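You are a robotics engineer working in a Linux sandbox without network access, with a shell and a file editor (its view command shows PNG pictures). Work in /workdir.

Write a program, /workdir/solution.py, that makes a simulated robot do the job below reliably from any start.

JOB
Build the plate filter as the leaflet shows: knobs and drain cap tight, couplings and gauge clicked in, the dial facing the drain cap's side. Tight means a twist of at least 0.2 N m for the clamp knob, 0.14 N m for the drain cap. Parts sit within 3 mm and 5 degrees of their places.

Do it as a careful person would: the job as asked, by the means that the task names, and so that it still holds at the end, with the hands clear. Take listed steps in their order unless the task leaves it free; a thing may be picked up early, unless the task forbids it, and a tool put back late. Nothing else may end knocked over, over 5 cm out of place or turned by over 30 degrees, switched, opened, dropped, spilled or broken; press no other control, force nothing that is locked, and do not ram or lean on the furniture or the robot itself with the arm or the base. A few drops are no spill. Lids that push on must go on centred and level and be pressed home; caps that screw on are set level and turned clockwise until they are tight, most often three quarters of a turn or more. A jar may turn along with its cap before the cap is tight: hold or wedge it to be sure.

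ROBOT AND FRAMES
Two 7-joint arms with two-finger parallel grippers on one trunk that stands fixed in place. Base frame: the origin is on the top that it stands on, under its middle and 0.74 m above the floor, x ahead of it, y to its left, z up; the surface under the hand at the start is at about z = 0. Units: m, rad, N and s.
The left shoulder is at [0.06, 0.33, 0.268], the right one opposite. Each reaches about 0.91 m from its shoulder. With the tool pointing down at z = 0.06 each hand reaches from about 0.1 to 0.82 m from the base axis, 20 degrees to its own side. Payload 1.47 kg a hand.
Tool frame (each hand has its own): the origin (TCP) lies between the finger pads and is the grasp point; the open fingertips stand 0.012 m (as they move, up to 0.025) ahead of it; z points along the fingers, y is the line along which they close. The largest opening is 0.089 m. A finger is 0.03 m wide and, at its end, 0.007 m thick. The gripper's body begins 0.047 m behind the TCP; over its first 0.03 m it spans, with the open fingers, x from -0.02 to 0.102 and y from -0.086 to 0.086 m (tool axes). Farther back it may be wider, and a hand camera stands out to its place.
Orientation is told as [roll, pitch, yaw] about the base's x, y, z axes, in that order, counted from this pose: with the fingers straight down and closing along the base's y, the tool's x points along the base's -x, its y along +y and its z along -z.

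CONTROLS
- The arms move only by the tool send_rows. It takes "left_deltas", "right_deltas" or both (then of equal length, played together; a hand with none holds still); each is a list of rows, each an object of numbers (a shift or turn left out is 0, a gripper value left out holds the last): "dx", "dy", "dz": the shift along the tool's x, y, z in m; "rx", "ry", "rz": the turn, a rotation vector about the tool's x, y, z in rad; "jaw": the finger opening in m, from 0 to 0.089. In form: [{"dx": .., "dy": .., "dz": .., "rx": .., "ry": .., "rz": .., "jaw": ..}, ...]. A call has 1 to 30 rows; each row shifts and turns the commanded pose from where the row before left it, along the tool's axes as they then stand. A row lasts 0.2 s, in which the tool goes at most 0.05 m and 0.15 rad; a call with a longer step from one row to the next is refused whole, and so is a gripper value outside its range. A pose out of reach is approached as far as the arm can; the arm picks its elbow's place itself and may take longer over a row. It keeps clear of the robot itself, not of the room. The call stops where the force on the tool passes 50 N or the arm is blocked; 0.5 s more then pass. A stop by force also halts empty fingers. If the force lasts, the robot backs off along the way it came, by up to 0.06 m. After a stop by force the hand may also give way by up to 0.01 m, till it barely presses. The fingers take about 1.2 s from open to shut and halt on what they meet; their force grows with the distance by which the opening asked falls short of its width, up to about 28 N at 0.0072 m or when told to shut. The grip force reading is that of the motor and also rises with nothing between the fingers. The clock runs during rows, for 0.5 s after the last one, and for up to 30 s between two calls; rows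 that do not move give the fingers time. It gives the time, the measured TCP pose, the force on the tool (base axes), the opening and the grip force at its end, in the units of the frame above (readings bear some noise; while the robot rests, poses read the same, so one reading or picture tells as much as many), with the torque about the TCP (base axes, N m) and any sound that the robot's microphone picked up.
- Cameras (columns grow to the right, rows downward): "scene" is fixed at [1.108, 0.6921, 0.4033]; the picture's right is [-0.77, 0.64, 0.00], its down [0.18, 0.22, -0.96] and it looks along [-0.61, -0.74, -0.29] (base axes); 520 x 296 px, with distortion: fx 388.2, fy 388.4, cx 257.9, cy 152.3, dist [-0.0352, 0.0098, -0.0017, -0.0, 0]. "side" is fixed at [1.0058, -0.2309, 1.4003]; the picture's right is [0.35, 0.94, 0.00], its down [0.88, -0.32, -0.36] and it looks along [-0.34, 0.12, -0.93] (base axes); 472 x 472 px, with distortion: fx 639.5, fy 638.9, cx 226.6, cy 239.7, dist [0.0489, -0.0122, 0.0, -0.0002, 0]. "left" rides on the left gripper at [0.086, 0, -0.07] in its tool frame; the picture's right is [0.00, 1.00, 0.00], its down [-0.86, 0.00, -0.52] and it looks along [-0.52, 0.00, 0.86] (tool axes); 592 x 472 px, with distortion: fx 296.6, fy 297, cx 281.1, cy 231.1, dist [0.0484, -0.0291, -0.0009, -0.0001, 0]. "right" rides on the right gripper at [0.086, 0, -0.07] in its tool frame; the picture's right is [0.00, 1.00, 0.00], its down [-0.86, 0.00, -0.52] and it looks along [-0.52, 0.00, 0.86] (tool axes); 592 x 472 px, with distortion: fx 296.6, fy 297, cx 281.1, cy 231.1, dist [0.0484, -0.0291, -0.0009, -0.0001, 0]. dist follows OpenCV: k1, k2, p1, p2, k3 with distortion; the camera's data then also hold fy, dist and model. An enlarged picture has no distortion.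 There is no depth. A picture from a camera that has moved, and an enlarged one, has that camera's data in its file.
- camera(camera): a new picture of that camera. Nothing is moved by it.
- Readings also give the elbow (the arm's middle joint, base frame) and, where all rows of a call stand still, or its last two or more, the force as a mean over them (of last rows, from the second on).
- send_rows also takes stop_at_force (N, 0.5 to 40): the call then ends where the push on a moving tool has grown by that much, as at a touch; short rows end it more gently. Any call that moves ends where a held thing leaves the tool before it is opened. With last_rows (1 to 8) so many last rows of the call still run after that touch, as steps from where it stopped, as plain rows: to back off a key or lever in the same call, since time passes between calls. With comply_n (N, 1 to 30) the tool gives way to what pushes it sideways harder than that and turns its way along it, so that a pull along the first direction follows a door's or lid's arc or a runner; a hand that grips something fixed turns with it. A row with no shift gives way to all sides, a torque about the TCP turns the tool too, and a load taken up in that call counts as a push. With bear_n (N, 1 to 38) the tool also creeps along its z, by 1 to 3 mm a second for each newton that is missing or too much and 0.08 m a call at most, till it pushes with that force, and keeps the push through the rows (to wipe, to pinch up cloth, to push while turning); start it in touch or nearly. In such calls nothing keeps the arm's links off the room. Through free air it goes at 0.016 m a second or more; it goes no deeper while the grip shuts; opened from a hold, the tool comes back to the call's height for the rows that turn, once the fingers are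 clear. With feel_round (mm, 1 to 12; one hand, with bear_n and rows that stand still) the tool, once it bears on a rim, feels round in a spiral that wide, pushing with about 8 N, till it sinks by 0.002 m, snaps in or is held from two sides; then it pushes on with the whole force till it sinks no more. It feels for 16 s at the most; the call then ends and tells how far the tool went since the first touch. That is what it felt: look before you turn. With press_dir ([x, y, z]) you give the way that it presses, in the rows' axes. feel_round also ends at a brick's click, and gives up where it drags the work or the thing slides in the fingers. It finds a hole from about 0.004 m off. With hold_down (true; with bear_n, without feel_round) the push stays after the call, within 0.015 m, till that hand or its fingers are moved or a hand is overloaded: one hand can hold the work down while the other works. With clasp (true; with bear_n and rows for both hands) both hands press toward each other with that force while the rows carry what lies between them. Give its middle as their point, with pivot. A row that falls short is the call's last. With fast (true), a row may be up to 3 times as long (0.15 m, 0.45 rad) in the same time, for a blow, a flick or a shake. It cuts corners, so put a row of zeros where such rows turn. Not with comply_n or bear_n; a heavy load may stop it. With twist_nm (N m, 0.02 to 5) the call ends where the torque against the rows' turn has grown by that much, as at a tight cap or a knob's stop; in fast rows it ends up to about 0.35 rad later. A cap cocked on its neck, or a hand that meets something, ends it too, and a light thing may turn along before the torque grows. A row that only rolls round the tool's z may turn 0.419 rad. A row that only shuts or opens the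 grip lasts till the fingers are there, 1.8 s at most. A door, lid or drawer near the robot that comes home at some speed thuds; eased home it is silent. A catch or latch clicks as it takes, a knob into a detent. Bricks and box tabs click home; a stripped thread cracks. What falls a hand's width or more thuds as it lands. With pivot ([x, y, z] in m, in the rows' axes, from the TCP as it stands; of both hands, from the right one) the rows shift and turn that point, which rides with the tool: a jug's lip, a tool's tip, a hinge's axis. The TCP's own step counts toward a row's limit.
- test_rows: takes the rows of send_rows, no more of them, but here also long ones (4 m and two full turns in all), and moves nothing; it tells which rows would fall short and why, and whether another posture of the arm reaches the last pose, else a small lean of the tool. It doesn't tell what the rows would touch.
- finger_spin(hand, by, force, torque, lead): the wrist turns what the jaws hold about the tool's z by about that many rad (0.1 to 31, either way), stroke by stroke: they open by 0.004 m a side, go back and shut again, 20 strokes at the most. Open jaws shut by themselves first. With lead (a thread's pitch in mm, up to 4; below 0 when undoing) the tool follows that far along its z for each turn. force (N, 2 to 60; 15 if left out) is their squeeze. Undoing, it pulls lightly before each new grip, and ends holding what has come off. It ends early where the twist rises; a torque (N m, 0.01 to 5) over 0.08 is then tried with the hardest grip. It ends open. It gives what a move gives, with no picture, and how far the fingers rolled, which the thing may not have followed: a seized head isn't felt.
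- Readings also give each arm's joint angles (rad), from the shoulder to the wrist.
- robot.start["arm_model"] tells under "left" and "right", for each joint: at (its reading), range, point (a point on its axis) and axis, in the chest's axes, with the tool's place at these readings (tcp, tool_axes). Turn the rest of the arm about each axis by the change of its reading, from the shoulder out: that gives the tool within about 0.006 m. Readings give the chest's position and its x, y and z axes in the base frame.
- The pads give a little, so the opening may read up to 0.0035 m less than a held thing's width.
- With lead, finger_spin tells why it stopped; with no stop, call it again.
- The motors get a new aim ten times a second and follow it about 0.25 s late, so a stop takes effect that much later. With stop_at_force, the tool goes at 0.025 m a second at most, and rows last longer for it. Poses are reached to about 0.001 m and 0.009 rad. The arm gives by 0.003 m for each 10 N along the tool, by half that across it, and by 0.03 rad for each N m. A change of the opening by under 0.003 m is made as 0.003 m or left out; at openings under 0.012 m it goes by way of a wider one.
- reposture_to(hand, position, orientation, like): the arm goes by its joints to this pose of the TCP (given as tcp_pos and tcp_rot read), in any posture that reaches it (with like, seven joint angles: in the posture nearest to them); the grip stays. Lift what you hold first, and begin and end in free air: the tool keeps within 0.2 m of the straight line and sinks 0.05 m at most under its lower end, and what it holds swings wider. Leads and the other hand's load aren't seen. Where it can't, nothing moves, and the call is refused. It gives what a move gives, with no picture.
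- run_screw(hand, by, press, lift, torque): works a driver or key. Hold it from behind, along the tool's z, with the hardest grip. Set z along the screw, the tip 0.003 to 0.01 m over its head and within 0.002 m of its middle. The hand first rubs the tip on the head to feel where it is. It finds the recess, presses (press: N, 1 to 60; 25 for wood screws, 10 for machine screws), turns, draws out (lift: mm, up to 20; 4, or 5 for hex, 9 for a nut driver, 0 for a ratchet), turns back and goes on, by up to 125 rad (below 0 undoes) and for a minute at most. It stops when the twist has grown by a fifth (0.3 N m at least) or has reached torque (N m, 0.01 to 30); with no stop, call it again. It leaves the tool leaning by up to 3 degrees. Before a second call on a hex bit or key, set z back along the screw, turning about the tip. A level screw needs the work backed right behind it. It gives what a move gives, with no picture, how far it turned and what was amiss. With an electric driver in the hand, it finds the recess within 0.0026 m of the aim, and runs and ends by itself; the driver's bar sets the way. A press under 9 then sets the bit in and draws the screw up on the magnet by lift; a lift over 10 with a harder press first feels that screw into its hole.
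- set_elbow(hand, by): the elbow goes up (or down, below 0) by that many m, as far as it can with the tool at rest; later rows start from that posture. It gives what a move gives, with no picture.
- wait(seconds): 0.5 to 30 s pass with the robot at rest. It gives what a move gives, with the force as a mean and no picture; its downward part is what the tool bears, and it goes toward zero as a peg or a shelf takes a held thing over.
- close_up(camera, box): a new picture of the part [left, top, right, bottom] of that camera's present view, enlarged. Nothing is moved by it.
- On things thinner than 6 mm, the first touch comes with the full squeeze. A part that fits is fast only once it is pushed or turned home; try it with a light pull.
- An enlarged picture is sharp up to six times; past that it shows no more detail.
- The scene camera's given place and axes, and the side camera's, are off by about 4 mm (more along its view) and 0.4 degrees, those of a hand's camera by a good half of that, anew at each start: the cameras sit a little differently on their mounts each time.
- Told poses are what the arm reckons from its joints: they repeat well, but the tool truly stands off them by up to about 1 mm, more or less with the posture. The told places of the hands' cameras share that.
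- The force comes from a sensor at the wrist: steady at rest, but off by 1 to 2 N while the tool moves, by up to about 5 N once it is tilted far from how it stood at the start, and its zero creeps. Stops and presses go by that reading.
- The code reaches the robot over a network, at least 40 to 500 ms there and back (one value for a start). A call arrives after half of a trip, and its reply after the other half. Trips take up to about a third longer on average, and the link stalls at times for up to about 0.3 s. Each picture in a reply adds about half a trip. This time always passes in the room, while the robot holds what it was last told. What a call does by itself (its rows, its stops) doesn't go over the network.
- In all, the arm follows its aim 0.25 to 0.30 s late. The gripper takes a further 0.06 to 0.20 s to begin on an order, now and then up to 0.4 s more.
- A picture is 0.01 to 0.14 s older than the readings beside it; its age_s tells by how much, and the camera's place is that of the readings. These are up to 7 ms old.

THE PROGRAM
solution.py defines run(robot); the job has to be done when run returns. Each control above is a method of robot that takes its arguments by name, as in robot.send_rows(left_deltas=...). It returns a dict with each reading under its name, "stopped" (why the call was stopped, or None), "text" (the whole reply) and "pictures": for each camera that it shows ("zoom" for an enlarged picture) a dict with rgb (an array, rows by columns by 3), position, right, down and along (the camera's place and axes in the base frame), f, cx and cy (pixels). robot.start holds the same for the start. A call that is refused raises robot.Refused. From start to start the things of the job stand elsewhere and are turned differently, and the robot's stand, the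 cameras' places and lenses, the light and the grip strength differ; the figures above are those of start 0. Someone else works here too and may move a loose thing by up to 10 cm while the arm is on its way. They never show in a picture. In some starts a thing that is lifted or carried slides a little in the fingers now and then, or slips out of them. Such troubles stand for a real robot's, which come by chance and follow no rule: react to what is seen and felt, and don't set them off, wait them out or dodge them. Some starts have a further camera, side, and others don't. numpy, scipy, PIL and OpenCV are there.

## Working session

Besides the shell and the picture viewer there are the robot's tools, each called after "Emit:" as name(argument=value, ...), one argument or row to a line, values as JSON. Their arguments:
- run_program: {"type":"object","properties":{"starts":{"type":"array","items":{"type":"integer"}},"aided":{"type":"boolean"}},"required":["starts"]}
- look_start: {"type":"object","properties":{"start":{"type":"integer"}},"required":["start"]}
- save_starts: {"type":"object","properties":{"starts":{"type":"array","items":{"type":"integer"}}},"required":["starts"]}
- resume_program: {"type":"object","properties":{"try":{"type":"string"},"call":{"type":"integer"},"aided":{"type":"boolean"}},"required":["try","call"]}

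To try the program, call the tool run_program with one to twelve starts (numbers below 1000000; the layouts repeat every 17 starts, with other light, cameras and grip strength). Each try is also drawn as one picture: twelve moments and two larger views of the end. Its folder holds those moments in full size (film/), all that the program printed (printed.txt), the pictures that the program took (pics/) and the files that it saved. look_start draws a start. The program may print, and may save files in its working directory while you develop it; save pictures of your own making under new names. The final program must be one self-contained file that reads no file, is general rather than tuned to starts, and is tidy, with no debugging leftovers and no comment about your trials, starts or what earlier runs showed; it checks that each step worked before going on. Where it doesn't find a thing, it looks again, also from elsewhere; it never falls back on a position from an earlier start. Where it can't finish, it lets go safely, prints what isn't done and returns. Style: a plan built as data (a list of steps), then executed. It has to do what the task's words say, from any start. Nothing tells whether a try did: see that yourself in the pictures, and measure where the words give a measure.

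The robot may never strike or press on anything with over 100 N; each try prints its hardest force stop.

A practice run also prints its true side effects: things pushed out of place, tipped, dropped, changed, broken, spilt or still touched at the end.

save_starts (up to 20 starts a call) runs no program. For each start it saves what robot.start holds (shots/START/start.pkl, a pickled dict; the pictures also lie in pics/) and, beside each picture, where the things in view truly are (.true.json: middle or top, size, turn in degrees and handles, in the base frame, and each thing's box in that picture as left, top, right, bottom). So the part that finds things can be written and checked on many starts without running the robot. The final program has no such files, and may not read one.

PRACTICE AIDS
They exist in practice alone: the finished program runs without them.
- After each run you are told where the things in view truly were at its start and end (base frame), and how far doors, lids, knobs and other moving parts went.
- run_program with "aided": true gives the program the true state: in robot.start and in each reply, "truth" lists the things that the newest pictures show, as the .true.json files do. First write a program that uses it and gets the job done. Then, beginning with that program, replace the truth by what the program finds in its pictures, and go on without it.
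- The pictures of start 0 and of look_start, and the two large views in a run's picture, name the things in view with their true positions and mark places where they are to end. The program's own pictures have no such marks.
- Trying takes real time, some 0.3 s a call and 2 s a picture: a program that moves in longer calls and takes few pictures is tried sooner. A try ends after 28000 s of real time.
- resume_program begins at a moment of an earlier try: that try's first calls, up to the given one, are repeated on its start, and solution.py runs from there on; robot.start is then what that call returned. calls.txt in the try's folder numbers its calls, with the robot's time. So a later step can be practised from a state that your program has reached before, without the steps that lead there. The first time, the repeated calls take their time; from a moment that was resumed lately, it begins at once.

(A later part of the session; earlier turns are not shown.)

```bash
cd /workdir; cat src/e_arm.py src/f_clutter.py
```

```text
# ---------------------------------------------------------------- an arm with its hand and camera

DOWN = np.diag([-1.0, 1.0, -1.0])
OPEN = 0.089
CAMERA = np.array([0.086, 0.0, -0.07])
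SIGHT = unit(np.array([-0.34, 0.0, 0.94]))      # a line of sight that passes between and above the fingers
WRIST, WRIST_OFFSET = np.array([0.0, 0.0, -0.247]), 0.076
ROLL_LIMIT = 2.75
ROW_NAMES = ("dx", "dy", "dz", "rx", "ry", "rz")


class Trouble(Exception):
    """Something did not go as planned."""


def tool_axes(yaw, lean=(0, 0, 0)):
    """The tool pointing down with its camera toward a heading, then leant by a rotation vector."""
    return turn(lean) @ turn(Z * (yaw + np.pi)) @ DOWN


def yaw_and_lean(R):
    upright = swing(R[:, 2], -Z)
    x = upright @ R[:, 0]
    return np.arctan2(x[1], x[0]), -rotvec_of(upright)


def looking_at(point, R, distance):
    """The tool's pose that has a point in the clear part of its camera's view."""
    return frame(R, point - R @ (CAMERA + SIGHT * distance))


def apart(a, b):
    """The distance and the angle between two poses."""
    step = inverse(a) @ b
    return np.linalg.norm(step[:3, 3]), np.linalg.norm(rotvec_of(step[:3, :3]))


def row_between(a, b):
    step = inverse(a) @ b
    return dict(zip(ROW_NAMES, map(float, (*step[:3, 3], *rotvec_of(step[:3, :3])))))


class Arm:
    def __init__(self, robot, side):
        self.robot, self.side = robot, side
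        self.sign = 1 if side == "left" else -1
        model = robot.start["arm_model"][side]
        self.shoulder = np.array(robot.start["chest position"]) + model["point"][0]
        self.roll_sign = np.sign(np.dot(model["axis"][6], model["tool_axes"][2]))
        self.mount_error, self.gains, self.lens = np.eye(4), 1.0, robot.start["pictures"][side]
        self.parking = frame(tool_axes(-self.sign * 0.6), (0.33, self.sign * 0.47, 0.37))
        self.load = None        # the Part in the fingers, with its pose in the tool's frame
        self.read(robot.start)
        self.aim = self.pose

    def read(self, reply):
        def reading(name):
            return np.array(reply[f"{self.side}_{name}"], float)
        self.pose = frame(Rotation.from_euler("xyz", reading("tcp_rot")).as_matrix() @ DOWN, reading("tcp_pos"))
        self.force, self.twist, self.opening = reading("ft_force"), reading("ft_torque")[2], float(reading("width"))
        self.roll, self.reply = self.roll_sign * reading("joint angles")[6], reply

    def send(self, rows, **options):
        """Play rows. Gives False if the call ended early."""
        self.read(self.robot.send_rows(**{f"{self.side}_deltas": rows}, **options))
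        self.aim = self.pose
        return not self.reply["stopped"]

    def forearm(self, pose):
        """Roughly where the forearm ends at a pose of the tool, and the way it points."""
        wrist, along = apply(pose, WRIST), pose[:3, 2]
        way = wrist - self.shoulder
        for _ in range(2):
            end = wrist - WRIST_OFFSET * unit(way - along * (way @ along))
            span = end - self.shoulder
            bend = np.sqrt(max(0.33 ** 2 - span @ span / 4, 0.002))
            way = unit(0.55 * span - bend * unit(np.cross(span, np.cross(Z + 0.2 * self.sign * Y, span))))
        return end, way

    def roll_at(self, pose):
        x, y, _ = self.forearm(pose)[1] @ pose[:3, :3]
        return -np.arctan2(y, x)

    def strain(self, pose):
        """How awkward a pose is for this arm: about 1 near a limit, infinite beyond it."""
        lean = np.arccos(np.clip(-pose[2, 2], -1, 1))
        if lean > 1.36:
            return np.inf
        end, way = self.forearm(pose)
        stretch, (x, y, z) = np.linalg.norm(end - self.shoulder), way @ pose[:3, :3]
        roll = abs(np.arctan2(y, x))
        if not 0.2 < stretch < 0.638 or roll > 2.95 or z > 0.97:
            return np.inf
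        excess = np.maximum([(stretch - 0.56) / 0.07, (roll - 2.3) / 0.5, (z - 0.8) / 0.13], 0)
        return float(excess @ excess + 0.3 * lean ** 2 + 0.2 * stretch)

    def between(self, a, b, shift, angle):
        """Poses from a to b in steps of at most this size; the hand turns the way round that its wrist allows."""
        (yaw_a, lean_a), (yaw_b, lean_b) = yaw_and_lean(a[:3, :3]), yaw_and_lean(b[:3, :3])
        spin, way = yaw_b - yaw_a, b[:3, 3] - a[:3, 3]
        near = np.linalg.norm(way[:2]) < 0.1 and apart(a, b)[1] < 0.3
        wanted = 0.0 if near else (self.roll if a is self.aim else self.roll_at(a)) - self.roll_at(b)
        spin += 2 * np.pi * np.round((wanted - spin) / (2 * np.pi))
        turned = np.hypot(spin, 1.4 * np.linalg.norm(lean_b - lean_a))
        count = int(np.ceil(max(np.linalg.norm(way) / shift, turned / angle, 1e-3)))
        return [frame(tool_axes(yaw_a + t * spin, lean_a + t * (lean_b - lean_a)), a[:3, 3] + t * way)
                for t in np.arange(1, count + 1) / count]

    def path(self, stops, shift, angle, pause=0):
        """The poses of a way through these stops, resting at each corner for so many rows."""
        poses = [self.aim]
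        for stop in stops:
            if max(apart(poses[-1], stop)) > 1e-5:
                poses += [poses[-1]] * pause * (len(poses) > 1) + self.between(poses[-1], stop, shift, angle)
        return poses

    def can_follow(self, stops):
        """Whether the robot says that it reaches all along these stops."""
        paths = (self.path(stops, 1.0, angle) for angle in (0.4, 0.6, 0.9, 1.4, 2.5))
        poses = next(path for path in paths if len(path) <= 31)
        rows = [row_between(a, b) for a, b in itertools.pairwise(poses)]
        try:
            return not rows or "fall short" not in self.robot.test_rows(**{f"{self.side}_deltas": rows})["text"]
        except self.robot.Refused:
            return False

    def move(self, *stops, jaw=None, shift=0.045, angle=0.135, pause=0, **options):
        """Go through these poses. Gives False if a force ended the move early."""
        poses = self.path(stops, shift, angle, pause)
        for first in range(0, len(poses) - 1, 30):
            leg = poses[first:first + 31]
            rows = [row_between(a, b) | ({} if jaw is None else {"jaw": float(jaw)}) for a, b in itertools.pairwise(leg)]
            if not self.send(rows, **options):
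                return False
            distance, angle_off = apart(leg[-1], self.pose)
            if distance < 1.5 * MM and angle_off < 0.02:
                self.aim = leg[-1]
        return True

    def settle(self, pose):
        """Trim away what the arm misses a pose by."""
        for _ in range(3):
            distance, angle = apart(pose, self.pose)
            if distance < 0.45 * MM and angle < 0.006:
                break
            self.aim = self.pose
            self.move(pose)

    def reposture(self, pose):
        """Go by the joints, for a way that rows can't take."""
        angles = Rotation.from_matrix(pose[:3, :3] @ DOWN).as_euler("xyz")
        try:
            self.read(self.robot.reposture_to(hand=self.side, position=pose[:3, 3].tolist(), orientation=angles.tolist()))
        except self.robot.Refused as refusal:
            raise Trouble(f"the {self.side} arm can't get there") from refusal
        self.aim = self.pose

    def set_jaw(self, opening):
        aim = self.aim
        self.send([{"jaw": float(np.clip(opening, 0, OPEN))}])
        self.aim = aim

    def picture(self, box):
        zoom = self.robot.close_up(camera=self.side, box=[int(v) for v in box])["pictures"]["zoom"]
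        return View(zoom, self.mount_error, self.pose, self.opening, self.gains)

    def look(self, point, radius):
        """An enlarged picture of a ball round a point."""
        lens, size = self.lens, np.array(self.lens["rgb"].shape[1::-1])
        x, y, z = apply(inverse(self.pose), point) - CAMERA
        depth = max(0.856 * z - 0.517 * x, 0.02)
        middle = lens["f"] * np.array([y, -0.856 * x - 0.517 * z]) / depth + (lens["cx"], lens["cy"])
        half = np.clip(lens["f"] * radius / depth, size[1] / 12, size[1] / 2) * size / size[1]
        middle = np.clip(middle, half, size - half)
        return self.picture([*(middle - half), *(middle + half)])

    def panorama(self):
        """Two enlarged pictures that together show all that lies above the fingers."""
        height, width = self.lens["rgb"].shape[:2]
        return [self.picture([left, 0, left + 0.575 * width, 0.575 * height]) for left in (0, 0.425 * width)]


# ---------------------------------------------------------------- keeping the hand clear

BODY = [(np.add(lo, hi) / 2 * MM, np.subtract(hi, lo) / 2 * MM) for lo, hi in (
    ((-30, -53, -90), (30, 53, -45)), ((-43, -53, -165), (43, 53, -88)), ((-65, -21, -124), (-30, 21, -79)),
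    ((68, -18, -108), (111, 18, -60)), ((52, -18, -125), (75, 18, -92)), ((30, -18, -165), (100, 18, -105)))]
CORNERS = np.array(list(itertools.product((-1, 1), repeat=3)))
TIP_EDGES = np.array(list(itertools.product(np.linspace(-1, 1, 9), (-1, 1), (0.5, 1))))


class Clutter:
    """Everything that a hand might meet, as shapes with their poses."""

    def __init__(self, things):
        self.things = [(shape, inverse(pose), apply(pose, shape.middle)) for shape, pose in things]
        self.cloud = np.vstack([apply(pose, shape.skin) for shape, pose in things])

    def distance(self, points, within=0.03):
        """How far each point is from the nearest thing, up to a limit."""
        d = np.full(len(points), within)
        for shape, to_shape, middle in self.things:
            close = np.linalg.norm(points - middle, axis=1) < shape.reach + within
            if close.any():
                d[close] = np.minimum(d[close], shape.distance(apply(to_shape, points[close])))
        return d

    def gaps(self, arm, tool, opening, load=None):
        """The least gap that the hand and wrist leave at a pose, and the gap to the things' edges alone."""
        boxes = finger_boxes(opening) + BODY
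        if load is not None:
            skin = apply(load.pose, load.kind.shape.skin)
            boxes.append(((skin.max(0) + skin.min(0)) / 2, (skin.max(0) - skin.min(0)) / 2))
        cloud = apply(inverse(tool), self.cloud)
        cloud = cloud[np.all(np.abs(cloud - (0.02, 0, -0.04)) < (0.115, 0.115, 0.15), axis=1)]
        to_edges = 0.03
        for middle, half in boxes if len(cloud) else ():
            out = np.abs(cloud - middle) - half
            to_edges = min(to_edges, (np.linalg.norm(np.maximum(out, 0), axis=1) + np.minimum(out.max(axis=1), 0)).min())
        probes = np.vstack([m + h * CORNERS for m, h in boxes] + [m + h * TIP_EDGES for m, h in boxes[:2]])
        end, way = arm.forearm(tool)
        balls = np.array([apply(tool, (0, 0, -0.19)), apply(tool, WRIST), end, end - 0.09 * way, end - 0.18 * way])
        to_wrist = (self.distance(balls, 0.12) - (0.055, 0.065, 0.08, 0.075, 0.07)).min()
        return min(to_edges, to_wrist, self.distance(apply(tool, probes)).min()), to_edges

    def in_sight(self, point, eye):
        ray = point + unit(eye - point) * np.arange(0.02, np.linalg.norm(eye - point), 0.005)[:, None]
        return self.distance(ray).min() > 0.004


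# ---------------------------------------------------------------- ways to hold a part

@dataclass(eq=False)
class Grip:
    tool: np.ndarray      # the tool's pose in the part's frame
    width: float
    cost: float


def grip(width, height, depth=0.0, lean=0.0, slide=0.0, camera=0.0, cost=0.0):
    """A grip (mm, degrees) with the fingertips reaching by depth past a height on the axis, the hand leant toward x."""
    R = tool_axes(np.radians(camera), Y * np.radians(lean))
    tips = Z * height + R[:, 2] * depth + R[:, 0] * slide
    return Grip(frame(R, tips * MM - R[:, 2] * fingertip(width * MM)), width * MM, cost)


def side_grips(width, height, leans, depths, slides, cost=0.0):
    """Grips that tip a lying part upright; the earlier entries of each list are the better ones."""
    return [grip(width, height, depth, lean, slide, 180, cost + 0.15 * i + 0.35 * j + 0.15 * k)
            for i, lean in enumerate(leans) for j, depth in enumerate(depths) for k, slide in enumerate(slides)]


GRIPS = {
    "plate": [grip(56, h, camera=90, cost=c) for h, c in ((1.0, 0), (2.2, 0.6), (4, 2))],
    "head": [grip(56, h, camera=90, cost=c) for h, c in ((2, 0), (4, 0.4), (7, 1.2), (9.5, 2.5))],
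    "pad": [grip(46, h, cost=c) for h, c in ((1.3, 0), (2.6, 1.5))],
    "knob": [grip(27.5, 16), grip(27.5, 21, cost=1)] + side_grips(28.5, 24.5, (45, 55, 35, 65), (8, 5), (0, 5, -5), 2),
    "cap": [grip(25.7, h, lean=lean, camera=camera, cost=0.1 * (h - 4) + 0.01 * lean)
            for lean, camera, h in ((0, 0, 4), (0, 0, 8), (15, 0, 6), (15, 180, 6), (25, 0, 8.5), (25, 180, 8.5))]
    + side_grips(25.7, 9, (45, 55), (1,), (0,), 2.5),
    "coupling": side_grips(20, 22, (60, 50, 68, 40, 75), (6.5, 4.5, 3), (4, 0, 8, -4)),
    "gauge": side_grips(40, 54, (45, 55, 65, 35, 74), (5.5, 3.5, 1.5), (-5, 0, -9, 5)),
}
SPINS = {"plate": spread(2), "head": spread(2), "pad": spread(24), "knob": spread(6), "cap": spread(24),
         "coupling": spread(18), "gauge": spread(2)}
ROUND = ("pad", "cap", "coupling")
LEAST_GAP, WIDE, NARROW = 0.6 * MM, 15 * MM, 7 * MM


@dataclass(eq=False)
class Hold:
    """A grip of an arm on a part at some pose, the part spun about its axis as its symmetry allows."""
    arm: Arm
    grip: Grip
    spin: float
    tool: np.ndarray
    opening: float
    cost: float


def best_hold(clutter, arm, grip, pose, spins, slacks, bias=None):
    """The easiest clear way for an arm to have this grip on a part at a pose, or None."""
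    tools = [spun(pose, spin) @ grip.tool for spin in spins]
    costs = [arm.strain(tool) + (bias(spin) if bias else 0) for spin, tool in zip(spins, tools)]
    best = None
    for k in np.argsort(costs):
        if costs[k] >= (best.cost - 0.05 if best else np.inf):
            break
        for tight, slack in enumerate(slacks):
            gap, room = clutter.gaps(arm, tools[k], grip.width + slack)
            cost = costs[k] + 0.5 * tight + max(1 - room / (5 * MM), 0) ** 2
            if gap < LEAST_GAP or best and cost >= best.cost:
                continue
            if all(clutter.gaps(arm, raised(tools[k], h), grip.width + slack)[0] > LEAST_GAP for h in (0.015, 0.04)):
                best = Hold(arm, grip, spins[k], tools[k], grip.width + slack, cost)
    return best


def tilt_of(pose):
    return angle_between(pose[:3, 2], Z)


def squared_up(kind, pose):
    """A round part's pose, spun so that its x points as far up as it can."""
    if kind.family not in ROUND:
        return pose
    up = Z @ pose[:3, :3] + 0.02 * X @ pose[:3, :3]
    return spun(pose, np.arctan2(up[1], up[0]))


def spins_of(kind, pose):
    return spread(12) if kind.family == "knob" and tilt_of(pose) > 0.8 else SPINS[kind.family]


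def picks(clutter, arms, kind, pose, grips):
    holds = (best_hold(clutter, arm, g, pose, spins_of(kind, pose), (WIDE, NARROW)) for arm in arms for g in grips)
    return sorted(filter(None, holds), key=lambda hold: hold.cost + hold.grip.cost)
```

```bash
cd /workdir; cat dev.py ex.py t1.py tt.py mont.py; ls runs shots v | head -150
```

```text
import pickle,sys,time,glob,os
for f in sorted(glob.glob('/workdir/src/*.py')): exec(compile(open(f).read(),f,'exec'))
from xl import rpy
from PIL import Image
from tt import truth
TN={'feed plate':'feed plate','drain plate':'drain plate','coarse pad':'coarse pad','fine pad':'fine pad','filter head':'head','clamp knob':'knob','drain cap':'drain cap','inlet coupling':'red coupling','outlet coupling':'blue coupling'}
def draw(v,things,scale=1):
    im=cv2.resize(v.rgb,None,fx=scale,fy=scale).copy()
    for shape,pose in things:
        m=EdgeMatch(shape,pose,v,0.001)
        if m.count:
            px,_=v.project(apply(pose,m.points)); vote=m.pull(pose,0.0003)[2]
            for p,w in zip(px,vote): cv2.circle(im,tuple(int(round(x)) for x in (p+0.5)*scale-0.5),1,(0,255,255) if w>0.4 else (255,0,255),-1)
    return im
def sheet(ims,out,cols=3,scale=1):
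    h=max(i.shape[0] for i in ims);w=max(i.shape[1] for i in ims)
    W=Image.new('RGB',(w*cols,h*((len(ims)+cols-1)//cols)))
    for k,i in enumerate(ims): W.paste(Image.fromarray(i),((k%cols)*w,(k//cols)*h))
    W.resize((int(W.size[0]*scale),int(W.size[1]*scale)),Image.LANCZOS).save(out)
def compare(parts,T,verbose=True):
    used=set();bad=[];out=[]
    for t in T:
        c=[p for p in parts if p.kind.name==TN[t['name']]]
        cen=lambda p: apply(p.pose,(p.kind.shape.skin.min(0)+p.kind.shape.skin.max(0))/2)
        p=min(c,key=lambda p:np.linalg.norm(cen(p)-t['centre']),default=None)
        if p is None or np.linalg.norm(cen(p)-t['centre'])>0.012: bad.append(('MISS',t['name'],t['centre'])); continue
        used.add(id(p)); tilt=np.degrees(np.arccos(np.clip(p.pose[2,2],-1,1)))
        e=np.linalg.norm(cen(p)-t['centre'])*1000
        out.append('%s %.2f e%.0f t%+.0f'%(p.kind.name[:6],p.score,e,tilt-t['tilt']))
    for p in parts:
        if id(p) not in used: bad.append(('extra',p.kind.name,p.middle.round(3).tolist(),round(p.score,2),round(np.degrees(np.arccos(np.clip(p.pose[2,2],-1,1))))))
    if verbose: print('  ','; '.join(out))
    print('  ',bad)
# experiment helper: loads all src and adds tracing
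import sys,glob,time,pickle,os
sys.path.insert(0,'/workdir')
for _f in sorted(glob.glob('/workdir/src/*.py')): exec(compile(open(_f).read(),_f,'exec'))
np.set_printoptions(precision=4,suppress=True,linewidth=200)
def show(a,tag=''):
    l=a.reply; h=a.side
    yaw,lean=yaw_and_lean(a.pose[:3,:3])
    ex=[x for x in l['text'].split('\n') if x and not x.startswith(('left_','right_','chest','clock'))]
    print(f"{tag} t{l['clock']} p{a.pose[:3,3]*1000} yaw{yaw:.3f} lean{lean[:2].round(3)} F{a.force} T{a.torque} w{a.opening*1000:.1f} g{l[h+'_gripper_force']}",ex or '')
def tool_at(tip,yaw,width,lean=(0,0,0)):
    R=tool_axes(yaw,lean); return frame(R,np.array(tip)-R[:,2]*fingertip(width))
def up(T,h): return shifted(T,Z*h)
def truth_of(robot,cam='side'):
    return robot.camera(camera=cam).get('truth',[])
def near(T,p): 
    t=min(T,key=lambda t:np.linalg.norm(np.array(t['centre'])-p)); return {k:v for k,v in t.items() if k not in('box','size')}
_out=open('dbg.txt','w')
def P(*a): print(*a,file=_out,flush=True)
def show(a,tag=''):
    l=a.reply; h=a.side
    yaw,lean=yaw_and_lean(a.pose[:3,:3])
    ex=[x[:330] for x in l['text'].split('\n') if x and not x.startswith(('left','right','chest','clock'))]
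    ex=[x.split('; the commanded')[0].replace('the force on the tool changed by as much as was asked','FORCE') for x in ex]
    P(f"{tag} t{l['clock']} p{(a.pose[:3,3]*1000).round(1)} yaw{yaw:.3f} ln{lean[:2].round(3)} F{a.force} T{a.torque} w{a.opening*1000:.1f} g{l[h+'_gripper_force']}",ex or '')
def resumed(robot):
    robot.start.setdefault('arm_model',pickle.load(open('/workdir/shots/0/start.pkl','rb'))['arm_model'])
    for h in('left','right'):
        if h not in robot.start['pictures']: robot.start['pictures'][h]=robot.camera(camera=h)['pictures'][h]
exec(open('dev.py').read())
L=pickle.load(open('runs/008_start21/log.pkl','rb'))[2:]
V=[View(z,np.eye(4),frame(rpy(*l[h+'_tcp_rot']),l[h+'_tcp_pos']),0.089) for t,h,z,l in L]
t=time.time();base,s=find_base(V);print(base[:3,3],s,time.time()-t)
for vs in(V[:6],V[6:]):
    g=mat_gains(vs,base);print(g)
    for v in vs: v.gains=g;v.labels=None
t=time.time();lf=find_leaflet(V,base);print(lf,time.time()-t)
t=time.time();P=find_parts(V,KINDS.values(),base,lf);print(time.time()-t)
compare(P,truth(21))
col=dict(green=(0,120,0),orange=(255,128,0),brown=(130,80,30),yellow=(255,255,0),red=(255,0,0),blue=(0,0,255),white=(255,255,255),steel=(170,170,170),grey=(90,90,90),black=(0,0,0))
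C=np.array([col[n] for n in COLOUR_NAMES],np.uint8)
sheet([C[v.labels] for v in V[:10]],'v/a.png',5,0.5)
import json,glob,pickle
def truth(i):
    T={}
    for f in sorted(glob.glob(f'shots/{i}/pics/*.true.json')):
        for t in json.load(open(f))['things']:
            T[(t['name'],tuple(t['centre']))]=t
    return [T[k] for k in sorted(T)]
if __name__=='__main__':
  for i in range(17):
    d=pickle.load(open(f'shots/{i}/start.pkl','rb'))
    print('---',i,d['left_tcp_pos'],d['right_tcp_pos'],d['chest position'])
    seen=set()
    for t in truth(i):
        if 'pad' in t['name'] or 'plate' in t['name']:
            if t['name']!='feed plate' or t['name'] in seen: continue
            seen.add(t['name'])
        ex={k:v for k,v in t.items() if k not in('name','centre','size','yaw','tilt','foot_top_z','box')}
        print(' ',t['name'],t['centre'],t['yaw'],t['tilt'],t['foot_top_z'],t['size'] if i==0 or 'gauge' in t['name'] else '',ex or '')
import sys,glob
from PIL import Image
def mont(files,out,cols=3,scale=1.0):
    ims=[Image.open(f).convert('RGB') for f in files]
    w=int(max(i.size[0] for i in ims)*scale);h=int(max(i.size[1] for i in ims)*scale)
    W=Image.new('RGB',(w*cols,h*((len(ims)+cols-1)//cols)))
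    for k,i in enumerate(ims):
        if scale!=1: i=i.resize((int(i.size[0]*scale),int(i.size[1]*scale)),Image.LANCZOS)
        W.paste(i,((k%cols)*w,(k//cols)*h))
    W.save(out)
if __name__=='__main__':
    mont(sys.argv[4:],sys.argv[1],int(sys.argv[2]),float(sys.argv[3]))
runs:
002_start8
003_start0
004_start1
005_start0
006_start0
008_start21
009_start0
010_start0
011_start0
012_start0
013_start0
014_start0
015_start0
016_start0
017_start0
018_start0
019_start17
020_start17
021_start0
022_start17
023_start0

shots:
0
1
10
11
12
13
14
15
16
17
18
19
2
20
21
22
23
24
25
26
27
28
29
3
30
31
32
33
34
35
36
4
5
6
7
8
9

v:
a.png
b.png
scene.png
side0.png
side1.png
```

View /workdir/start0/pics/000_scene.png

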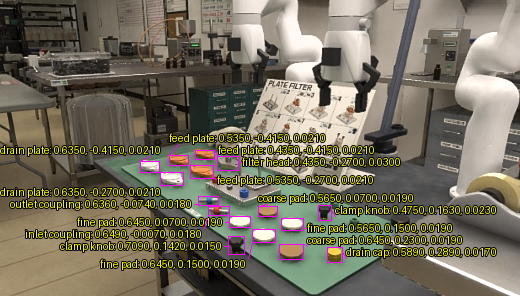

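```bash
cd /workdir; python mont.py v/a.png 6 0.6 $(for i in $(seq 0 16); do ls shots/$i/pics/*side.png 2>/dev/null || ls shots/$i/pics/*scene.png; done); python tt.py | grep -v "feed plate" | cut -c1-110; python -c "
import pickle
d=pickle.load(open('shots/0/start.pkl','rb'));print(d.keys());print(d['arm_model'])"
```

```text
--- 0 [0.4335, 0.1618, 0.2698] [0.4252, -0.1824, 0.2884] [-0.0, -0.0002, 0.2678]
  clamp knob [0.475, 0.163, 0.023] 49.0 0 [0.008, 0.038] [0.028, 0.028, 0.03] 
  clamp knob [0.709, 0.142, 0.015] 55.0 0 [0.0, 0.03] [0.028, 0.028, 0.03] 
  drain cap [0.589, 0.289, 0.017] 161.0 0 [0.008, 0.025] [0.026, 0.026, 0.017] 
  filter head [0.435, -0.27, 0.03] 90.0 0 [0.015, 0.045] [0.108, 0.056, 0.03] 
  inlet coupling [0.649, -0.007, 0.018] 124.0 90 [0.008, 0.028] [0.02, 0.02, 0.049] 
  outlet coupling [0.636, -0.074, 0.018] -36.0 90 [0.008, 0.028] [0.02, 0.02, 0.049] 
--- 1 [0.4046, 0.2246, 0.2626] [0.3792, -0.0969, 0.3134] [0.0, 0.0001, 0.2679]
  clamp knob [0.435, 0.165, 0.02] -38.0 75 [0.0, 0.04]  
  clamp knob [0.627, 0.028, 0.023] 26.0 0 [0.008, 0.038]  
  drain cap [0.573, 0.304, 0.017] -39.0 0 [0.008, 0.025]  
  filter head [0.428, -0.234, 0.029] 151.0 11 [0.004, 0.053]  
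  inlet coupling [0.412, -0.063, 0.018] -119.0 90 [0.006, 0.03]  
  outlet coupling [0.381, 0.172, 0.018] -171.0 90 [0.008, 0.029]  
--- 2 [0.3531, 0.1677, 0.3305] [0.3697, -0.1286, 0.3606] [0.0002, -0.0, 0.268]
  clamp knob [0.325, -0.002, 0.023] 15.0 0 [0.008, 0.038]  
  clamp knob [0.593, 0.114, 0.023] 156.0 0 [0.008, 0.038]  
  drain cap [0.479, 0.336, 0.017] -80.0 0 [0.008, 0.025]  
  filter head [0.339, -0.195, 0.026] -90.0 9 [0.007, 0.045]  
  inlet coupling [0.379, 0.124, 0.018] 97.0 90 [0.008, 0.028]  
  outlet coupling [0.405, 0.264, 0.018] 94.0 90 [0.008, 0.028]  
--- 3 [0.4345, 0.2578, 0.3352] [0.3725, -0.1209, 0.3354] [0.0, -0.0, 0.2681]
  clamp knob [0.385, 0.09, 0.023] 133.0 0 [0.008, 0.038]  
  clamp knob [0.459, 0.157, 0.023] -118.0 0 [0.008, 0.038]  
  drain cap [0.514, 0.386, 0.017] -110.0 0 [0.008, 0.025]  
  filter head [0.425, -0.187, 0.03] -77.0 0 [0.015, 0.045]  
  inlet coupling [0.613, 0.061, 0.018] -110.0 90 [0.006, 0.03]  
  outlet coupling [0.719, 0.226, 0.01] 52.0 86 [-0.005, 0.026]  
--- 4 [0.3544, 0.1664, 0.3353] [0.3718, -0.1239, 0.3057] [-0.0001, 0.0003, 0.2679]
  clamp knob [0.305, 0.166, 0.015] 35.0 0 [0.0, 0.03]  
  clamp knob [0.629, -0.091, 0.023] -22.0 0 [0.008, 0.038]  
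  drain cap [0.527, 0.203, 0.017] 108.0 0 [0.008, 0.025]  
  filter head [0.435, -0.27, 0.03] 90.0 0 [0.015, 0.045]  
  inlet coupling [0.629, -0.037, 0.018] -125.0 90 [0.008, 0.028]  
  outlet coupling [0.388, 0.061, 0.018] -47.0 90 [0.008, 0.028]  
--- 5 [0.3503, 0.1747, 0.3516] [0.4168, -0.2013, 0.2598] [0.0001, 0.0001, 0.2679]
  clamp knob [0.382, -0.012, 0.023] 55.0 0 [0.008, 0.038]  
  clamp knob [0.697, 0.059, 0.023] 170.0 0 [0.008, 0.038]  
  drain cap [0.568, 0.276, 0.017] 69.0 0 [0.008, 0.025]  
  filter head [0.435, -0.27, 0.03] 90.0 0 [0.015, 0.045]  
  inlet coupling [0.621, -0.018, 0.018] 6.0 90 [0.008, 0.028]  
  outlet coupling [0.505, 0.097, 0.018] -169.0 90 [0.008, 0.028]  
--- 6 [0.3691, 0.1306, 0.3079] [0.4233, -0.1875, 0.2658] [-0.0001, 0.0001, 0.268]
  clamp knob [0.432, 0.042, 0.023] -122.0 0 [0.008, 0.038]  
  clamp knob [0.697, 0.045, 0.023] -99.0 0 [0.008, 0.038]  
  drain cap [0.47, 0.209, 0.017] 86.0 0 [0.008, 0.025]  
  filter head [0.422, -0.286, 0.03] -111.0 0 [0.015, 0.045]  
  inlet coupling [0.696, 0.162, 0.018] -133.0 90 [0.006, 0.03]  
  outlet coupling [0.476, 0.119, 0.018] -132.0 90 [0.005, 0.031]  
--- 7 [0.4246, 0.1844, 0.2905] [0.417, -0.2009, 0.3087] [0.0, -0.0, 0.2679]
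  clamp knob [0.422, -0.037, 0.023] -14.0 0 [0.008, 0.038]  
  clamp knob [0.623, -0.116, 0.023] -2.0 0 [0.008, 0.038]  
  drain cap [0.709, 0.187, 0.013] -62.0 26 [-0.002, 0.029]  
  filter head [0.396, -0.232, 0.027] 92.0 9 [0.005, 0.049]  
  inlet coupling [0.441, 0.068, 0.018] 78.0 90 [0.008, 0.028]  
  outlet coupling [0.646, 0.018, 0.018] 172.0 90 [0.008, 0.028]  
--- 8 [0.4032, 0.2269, 0.3359] [0.4398, -0.1455, 0.2533] [0.0, -0.0001, 0.2679]
  clamp knob [0.406, 0.068, 0.023] -5.0 0 [0.008, 0.038]  
  clamp knob [0.663, 0.1, 0.023] 118.0 0 [0.008, 0.038]  
  drain cap [0.622, 0.389, 0.017] -67.0 0 [0.008, 0.025]  
  filter head [0.419, -0.188, 0.029] -160.0 14 [0.004, 0.055]  
  inlet coupling [0.465, 0.187, 0.018] 35.0 90 [0.008, 0.028]  
  outlet coupling [0.438, 0.242, 0.018] 66.0 90 [0.008, 0.028]  
--- 9 [0.427, 0.1787, 0.2935] [0.4082, -0.2177, 0.2921] [0.0001, 0.0, 0.2681]
  clamp knob [0.379, 0.078, 0.023] -34.0 0 [0.008, 0.038]  
  clamp knob [0.665, -0.069, 0.023] 79.0 0 [0.008, 0.038]  
  drain cap [0.569, 0.282, 0.017] 124.0 0 [0.008, 0.025]  
  filter head [0.412, -0.262, 0.03] -47.0 10 [0.005, 0.054]  
  inlet coupling [0.634, 0.01, 0.018] 143.0 90 [0.006, 0.03]  
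  outlet coupling [0.708, 0.003, 0.011] 42.0 80 [-0.004, 0.027]  
--- 10 [0.3707, 0.1258, 0.3508] [0.4196, -0.1953, 0.3136] [-0.0001, -0.0001, 0.2679]
  clamp knob [0.315, 0.164, 0.015] 3.0 0 [0.0, 0.03]  
  clamp knob [0.435, 0.071, 0.023] -67.0 0 [0.008, 0.038]  
  drain cap [0.549, 0.211, 0.017] -91.0 0 [0.008, 0.025]  
  filter head [0.435, -0.239, 0.03] -63.0 8 [0.006, 0.053]  
  inlet coupling [0.635, -0.062, 0.018] -100.0 90 [0.008, 0.028]  
  outlet coupling [0.394, -0.061, 0.018] 82.0 90 [0.008, 0.028]  
--- 11 [0.437, 0.1522, 0.2787] [0.4069, -0.22, 0.2954] [-0.0, 0.0, 0.2679]
  clamp knob [0.432, -0.117, 0.023] 4.0 0 [0.008, 0.038]  
  clamp knob [0.665, -0.028, 0.023] 7.0 0 [0.008, 0.038]  
  drain cap [0.531, 0.206, 0.017] 126.0 0 [0.008, 0.025]  
  filter head [0.398, -0.214, 0.027] 93.0 8 [0.006, 0.048]  
  inlet coupling [0.644, -0.087, 0.018] -16.0 90 [0.008, 0.028]  
  outlet coupling [0.381, 0.045, 0.018] -155.0 90 [0.008, 0.028]  
--- 12 [0.4052, 0.2763, 0.3344] [0.4627, -0.0171, 0.3495] [0.0001, 0.0, 0.2679]
  clamp knob [0.378, 0.107, 0.023] -170.0 0 [0.008, 0.038]  
  clamp knob [0.681, 0.191, 0.023] 163.0 0 [0.008, 0.038]  
  drain cap [0.519, 0.416, 0.017] 12.0 0 [0.008, 0.025]  
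  filter head [0.398, -0.02, 0.027] -76.0 9 [0.005, 0.049]  
  inlet coupling [0.434, 0.248, 0.018] -87.0 90 [0.008, 0.028]  
  outlet coupling [0.636, 0.157, 0.018] -71.0 90 [0.008, 0.028]  
--- 13 [0.4308, 0.1672, 0.2844] [0.4324, -0.1649, 0.2927] [0.0002, -0.0002, 0.2681]
  clamp knob [0.488, 0.079, 0.023] 48.0 0 [0.008, 0.038]  
  clamp knob [0.681, -0.083, 0.023] 128.0 0 [0.008, 0.038]  
  drain cap [0.531, 0.205, 0.017] 162.0 0 [0.008, 0.025]  
  filter head [0.43, -0.308, 0.028] 8.0 12 [0.007, 0.05]  
  inlet coupling [0.391, -0.094, 0.018] 59.0 90 [0.008, 0.028]  
  outlet coupling [0.625, -0.013, 0.018] 15.0 90 [0.008, 0.028]  
--- 14 [0.4178, 0.198, 0.3166] [0.4302, -0.1686, 0.2781] [-0.0001, -0.0001, 0.268]
  clamp knob [0.428, -0.039, 0.023] 82.0 0 [0.008, 0.038]  
  clamp knob [0.485, 0.14, 0.023] 90.0 0 [0.008, 0.038]  
  drain cap [0.515, 0.211, 0.017] -78.0 0 [0.008, 0.025]  
  filter head [0.41, -0.278, 0.028] 174.0 10 [0.005, 0.05]  
  inlet coupling [0.725, 0.151, 0.01] 2.0 90 [-0.004, 0.024]  
  outlet coupling [0.422, 0.014, 0.018] -43.0 90 [0.006, 0.03]  
--- 15 [0.388, 0.2526, 0.3105] [0.3635, -0.1469, 0.3211] [-0.0001, -0.0001, 0.2681]
  clamp knob [0.453, 0.236, 0.023] -123.0 0 [0.008, 0.038]  
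  clamp knob [0.653, 0.021, 0.023] 65.0 0 [0.008, 0.038]  
  drain cap [0.497, 0.294, 0.017] -63.0 0 [0.008, 0.025]  
  filter head [0.435, -0.17, 0.03] 90.0 0 [0.015, 0.045]  
  inlet coupling [0.378, 0.188, 0.018] -80.0 90 [0.008, 0.028]  
  outlet coupling [0.394, 0.11, 0.018] -3.0 90 [0.008, 0.028]  
--- 16 [0.4138, 0.2066, 0.2707] [0.3807, -0.091, 0.3218] [0.0, -0.0002, 0.2679]
  clamp knob [0.373, 0.123, 0.023] 160.0 0 [0.008, 0.038]  
  clamp knob [0.46, 0.145, 0.023] 43.0 0 [0.008, 0.038]  
  drain cap [0.552, 0.374, 0.017] 44.0 0 [0.008, 0.025]  
  filter head [0.392, -0.181, 0.027] -94.0 9 [0.007, 0.046]  
  inlet coupling [0.438, 0.232, 0.018] -53.0 90 [0.006, 0.03]  
  outlet coupling [0.406, -0.011, 0.018] 64.0 90 [0.006, 0.03]  
dict_keys(['stopped', 'text', 'clock', 'left_tcp_pos', 'left_tcp_rot', 'left_ft_force', 'left_ft_torque', 'left_width', 'left_gripper_force', 'left_joint angles', 'left_elbow', 'right_tcp_pos', 'right_tcp_rot', 'right_ft_force', 'right_ft_torque', 'right_width', 'right_gripper_force', 'right_joint angles', 'right_elbow', 'chest position', 'chest axes', 'pictures', 'arm_model'])
{'left': {'at': [0.68766, -0.23248, -0.2412, 2.15758, -0.05864, 1.21056, -2.66896], 'range': [[-3.05433, 3.05433], [-2.02458, 2.05949], [-3.05433, 3.05433], [-0.05236, 3.15905], [-3.05433, 3.05433], [-1.65806, 3.10669], [-3.05433, 3.05433]], 'point': [[0.06, 0.33, 0.0], [0.06, 0.33, 0.0], [0.0078, 0.3728, 0.2852], [0.0541, 0.3511, 0.2969], [0.3657, 0.1965, 0.2486], [0.3657, 0.1965, 0.2486], [0.4334, 0.1619, 0.1516]], 'axis': [[0.0, 0.0, -1.0], [0.6347, 0.7728, 0.0], [0.1781, -0.1462, -0.9731], [0.4367, 0.8979, -0.055], [-0.8329, 0.4267, 0.3524], [0.4559, 0.89, -0.0001], [0.0, 0.0001, 1.0]], 'slides': [False, False, False, False, False, False, False], 'tcp': [0.4334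, 0.1619, 0.0018], 'tool_axes': [[-1.0, 0.0007, 0.0], [0.0007, 1.0, -0.0001], [0.0, -0.0001, -1.0]]}, 'right': {'at': [1.42454, -0.47735, -0.86184, 2.14484, -0.36634, 1.33745, -2.43124], 'range': [[-3.05433, 3.05433], [-2.02458, 2.05949], [-3.05433, 3.05433], [-0.05236, 3.15905], [-3.05433, 3.05433], [-1.65806, 3.10669], [-3.05433, 3.05433]], 'point': [[0.06, -0.33, 0.0], [0.06, -0.33, 0.0], [0.0404, -0.4632, 0.2603], [0.0842, -0.439, 0.276], [0.3677, -0.2319, 0.2672], [0.3677, -0.2319, 0.2672], [0.4253, -0.1823, 0.1702]], 'axis': [[0.0, 0.0, 1.0], [-0.9893, 0.1458, 0.0], [-0.067, -0.4546, 0.8882], [-0.5458, 0.7619, 0.3488], [0.7377, 0.6343, -0.2311], [-0.6519, 0.7583, 0.0002], [0.0, 0.0003, -1.0]], 'slides': [False, False, False, False, False, False, False], 'tcp': [0.4253, -0.1823, 0.0204], 'tool_axes': [[-1.0, 0.0002, 0.0], [0.0002, 1.0, 0.0003], [0.0, 0.0003, -1.0]]}}
```

View /workdir/v/a.png

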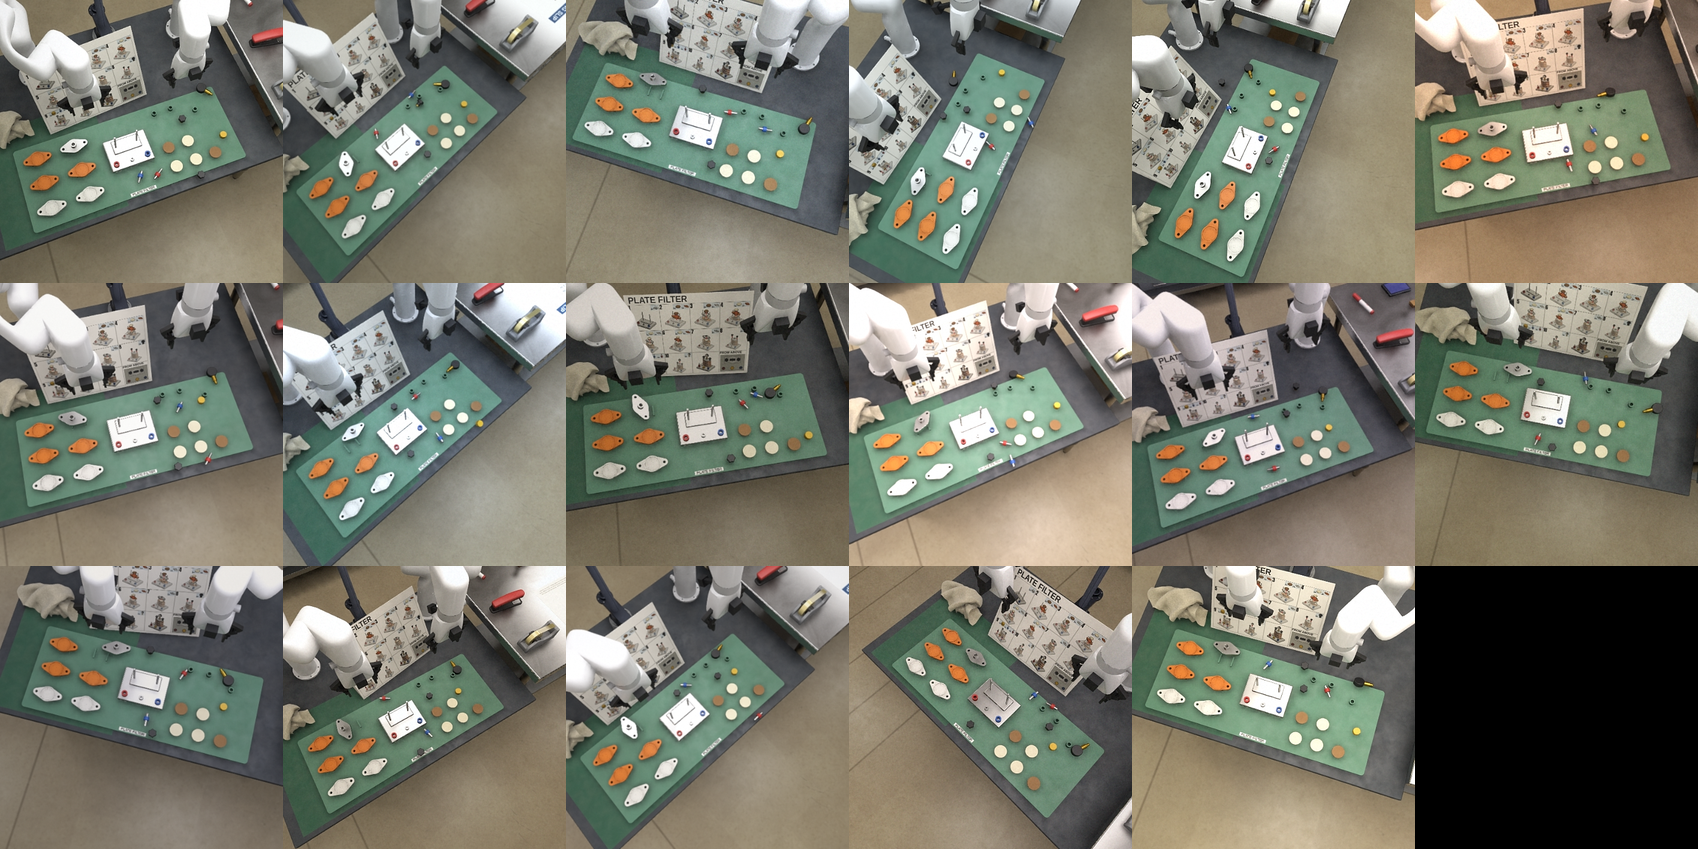

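```bash
cd /workdir; cat solution.py; cut -c1-230 runs/023_start0/dbg.txt | head -40; cut -c1-250 runs/014_start0/dbg.txt | tail -22; python -c "
import pickle
d=pickle.load(open('shots/0/start.pkl','rb'));print(d['text'][:1500])"
```

```text
exec(open('/workdir/ex.py').read())
def run(robot):
    resumed(robot); t00=time.time()
    L,R=Arm(robot,'left'),Arm(robot,'right')
    B=np.array([0.5,-0.08,0.008]); a=L
    def st():
        T=truth_of(robot,'scene')
        return [(t['yaw'],t['foot_top_z'][0]) for t in T if 'knob' in t['name']],[(t['tilt'],t['foot_top_z']) for t in T if 'head' in t['name']]
    def snd(r): return [x for x in r['text'].split('\n') if not x.startswith(('left','right','chest','clock','stopped in'))]
    for side,limit in((-1,0.35),(1,0.35),(-1,0.45),(1,0.45),(-1,0.6),(1,0.6)):
        k=near(truth_of(robot,'scene'),B+(0,side*0.042,0.135))
        yaw=(np.radians(k['yaw'])+np.pi/2)%(np.pi/3)
        t=tool_at(B+(0,side*0.042,0.114+0.016),yaw,0.026)
        a.move(up(t,0.04),jaw=0.042); a.move(t,shift=0.01); zero=a.torque[2]; a.set_jaw(0); out=[round(float(a.torque[2]-zero),2)]
        for i in range(12):
            r=a.send([{'rz':0.1}]); q=a.torque[2]-zero; out.append(round(float(q),2)); out+=snd(r)
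            if q>limit: break
        P(side,limit,out,a.opening); a.set_jaw(0.042); a.move(up(a.pose,0.04)); P('    ',st())
    P(time.time()-t00)
-1 0.35 [-0.11, 0.3, 0.33, 0.32, 0.29, 0.3, 0.2, 0.39] 0.0265
     ([(-158.0, 0.121), (-167.0, 0.121)], [(0, [0.107, 0.138])])
1 0.35 [-0.01, 0.29, 0.19, 0.45] 0.0267
     ([(-158.0, 0.121), (-168.0, 0.121)], [(0, [0.107, 0.138])])
-1 0.45 [0.02, 0.28, 0.19, 0.36, 0.36, 0.36, 0.41, 0.43, 0.44, 0.46] 0.0267
     ([(170.0, 0.121), (-168.0, 0.121)], [(0, [0.107, 0.137])])
1 0.45 [-0.11, 0.31, 0.07, 0.36, 0.52] 0.0267
     ([(170.0, 0.121), (-172.0, 0.121)], [(0, [0.107, 0.137])])
-1 0.6 [0.06, 0.34, 0.18, 0.4, 0.53, 0.47, 0.57, 0.47, 0.42, 0.33, 0.21, 0.37, 0.52] 0.0273
     ([(152.0, 0.121), (-172.0, 0.121)], [(0, [0.107, 0.137])])
1 0.6 [0.01, 0.32, 0.17, 0.35, 0.42, 0.41, 0.16, 0.32, 0.26, 0.26, 0.42, 0.56, 0.42] 0.0273
     ([(152.0, 0.121), (171.0, 0.121)], [(0, [0.107, 0.137])])
242.57055473327637
first t697.8 p[565.3 -81.3  63.6] yaw-0.251 ln[ 0.001 -0.005] F[-1.6  1.1  2.7] T[-0.24  0.07  0.02] w25.1 g28.1 
{'name': 'drain cap', 'centre': [0.567, -0.081, 0.047], 'yaw': 150.0, 'tilt': 0, 'foot_top_z': [0.039, 0.056]}
0 t705.0 p[567.3 -80.9  61.7] yaw-0.250 ln[-0.008  0.003] F[-0.9 -1.1  2.8] T[-0.16  0.05  0.04] w25.1 g28.4 
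    [ 0.4  1.4 -0.8] 150.0 drain cap 121.0 0 [0.566, -0.08, 0.041] [0.032, 0.049] 0.04
1 t712.2 p[566.1 -80.7  59.4] yaw-0.245 ln[ 0.002 -0.003] F[-0.1 -0.6  3.2] T[-0.25 -0.06  0.03] w25.1 g27.9 
    [ 0.3  1.5 -0.9] 121.0 drain cap 91.0 0 [0.566, -0.08, 0.04] [0.032, 0.049] 0.02
2 t719.4 p[566.  -80.5  56.3] yaw-0.255 ln[-0.003  0.003] F[ 0.9 -3.2  3.4] T[-0.22  0.    0.04] w25.1 g27.7 
    [ 0.1  1.5 -0.5] 91.0 drain cap 60.0 0 [0.566, -0.08, 0.04] [0.032, 0.049] 0.02
3 t726.5 p[566.6 -80.6  53.3] yaw-0.070 ln[-0.    -0.004] F[1.  0.5 0. ] T[-0.27  0.02 -0.11] w25.1 g27.4 ['stopped in row 8 (left hand): the torque grew by the amount asked']
    [0.7 1.1 1.4] 60.0 drain cap 41.0 0 [0.566, -0.08, 0.04] [0.032, 0.049] -0.05
4 t732.9 p[566.8 -80.7  53.4] yaw-0.037 ln[-0. -0.] F[1.  1.1 0.2] T[-0.28  0.05 -0.13] w25.9 g28.1 ['stopped in row 7 (left hand): the torque grew by the amount asked']
    [ 0.6  1.5 -0.8] 42.0 drain cap 25.0 0 [0.566, -0.08, 0.04] [0.032, 0.049] -0.14
clock: 0.0
left_tcp_pos: [0.4335, 0.1618, 0.2698]
left_tcp_rot: [0.0, 0.0, -0.002]
left_ft_force: [0.0, 0.0, 0.0]
left_ft_torque: [0.0, 0.0, 0.0]
left_width: 0.0888
left_gripper_force: 0.0
left_joint angles: [0.688, -0.232, -0.241, 2.157, -0.059, 1.211, -2.669]
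left_elbow: [0.054, 0.351, 0.565]
right_tcp_pos: [0.4252, -0.1824, 0.2884]
right_tcp_rot: [0.0, 0.0, 0.0]
right_ft_force: [0.0, 0.0, 0.0]
right_ft_torque: [0.0, 0.0, 0.0]
right_width: 0.0888
right_gripper_force: 0.1
right_joint angles: [1.424, -0.478, -0.862, 2.145, -0.367, 1.337, -2.431]
right_elbow: [0.0839, -0.4391, 0.544]
chest position: [-0.0, -0.0002, 0.2678]
chest axes: [[1.0, -0.0004, 0.0], [0.0004, 1.0, 0.0], [0.0, 0.0, 1.0]]
```

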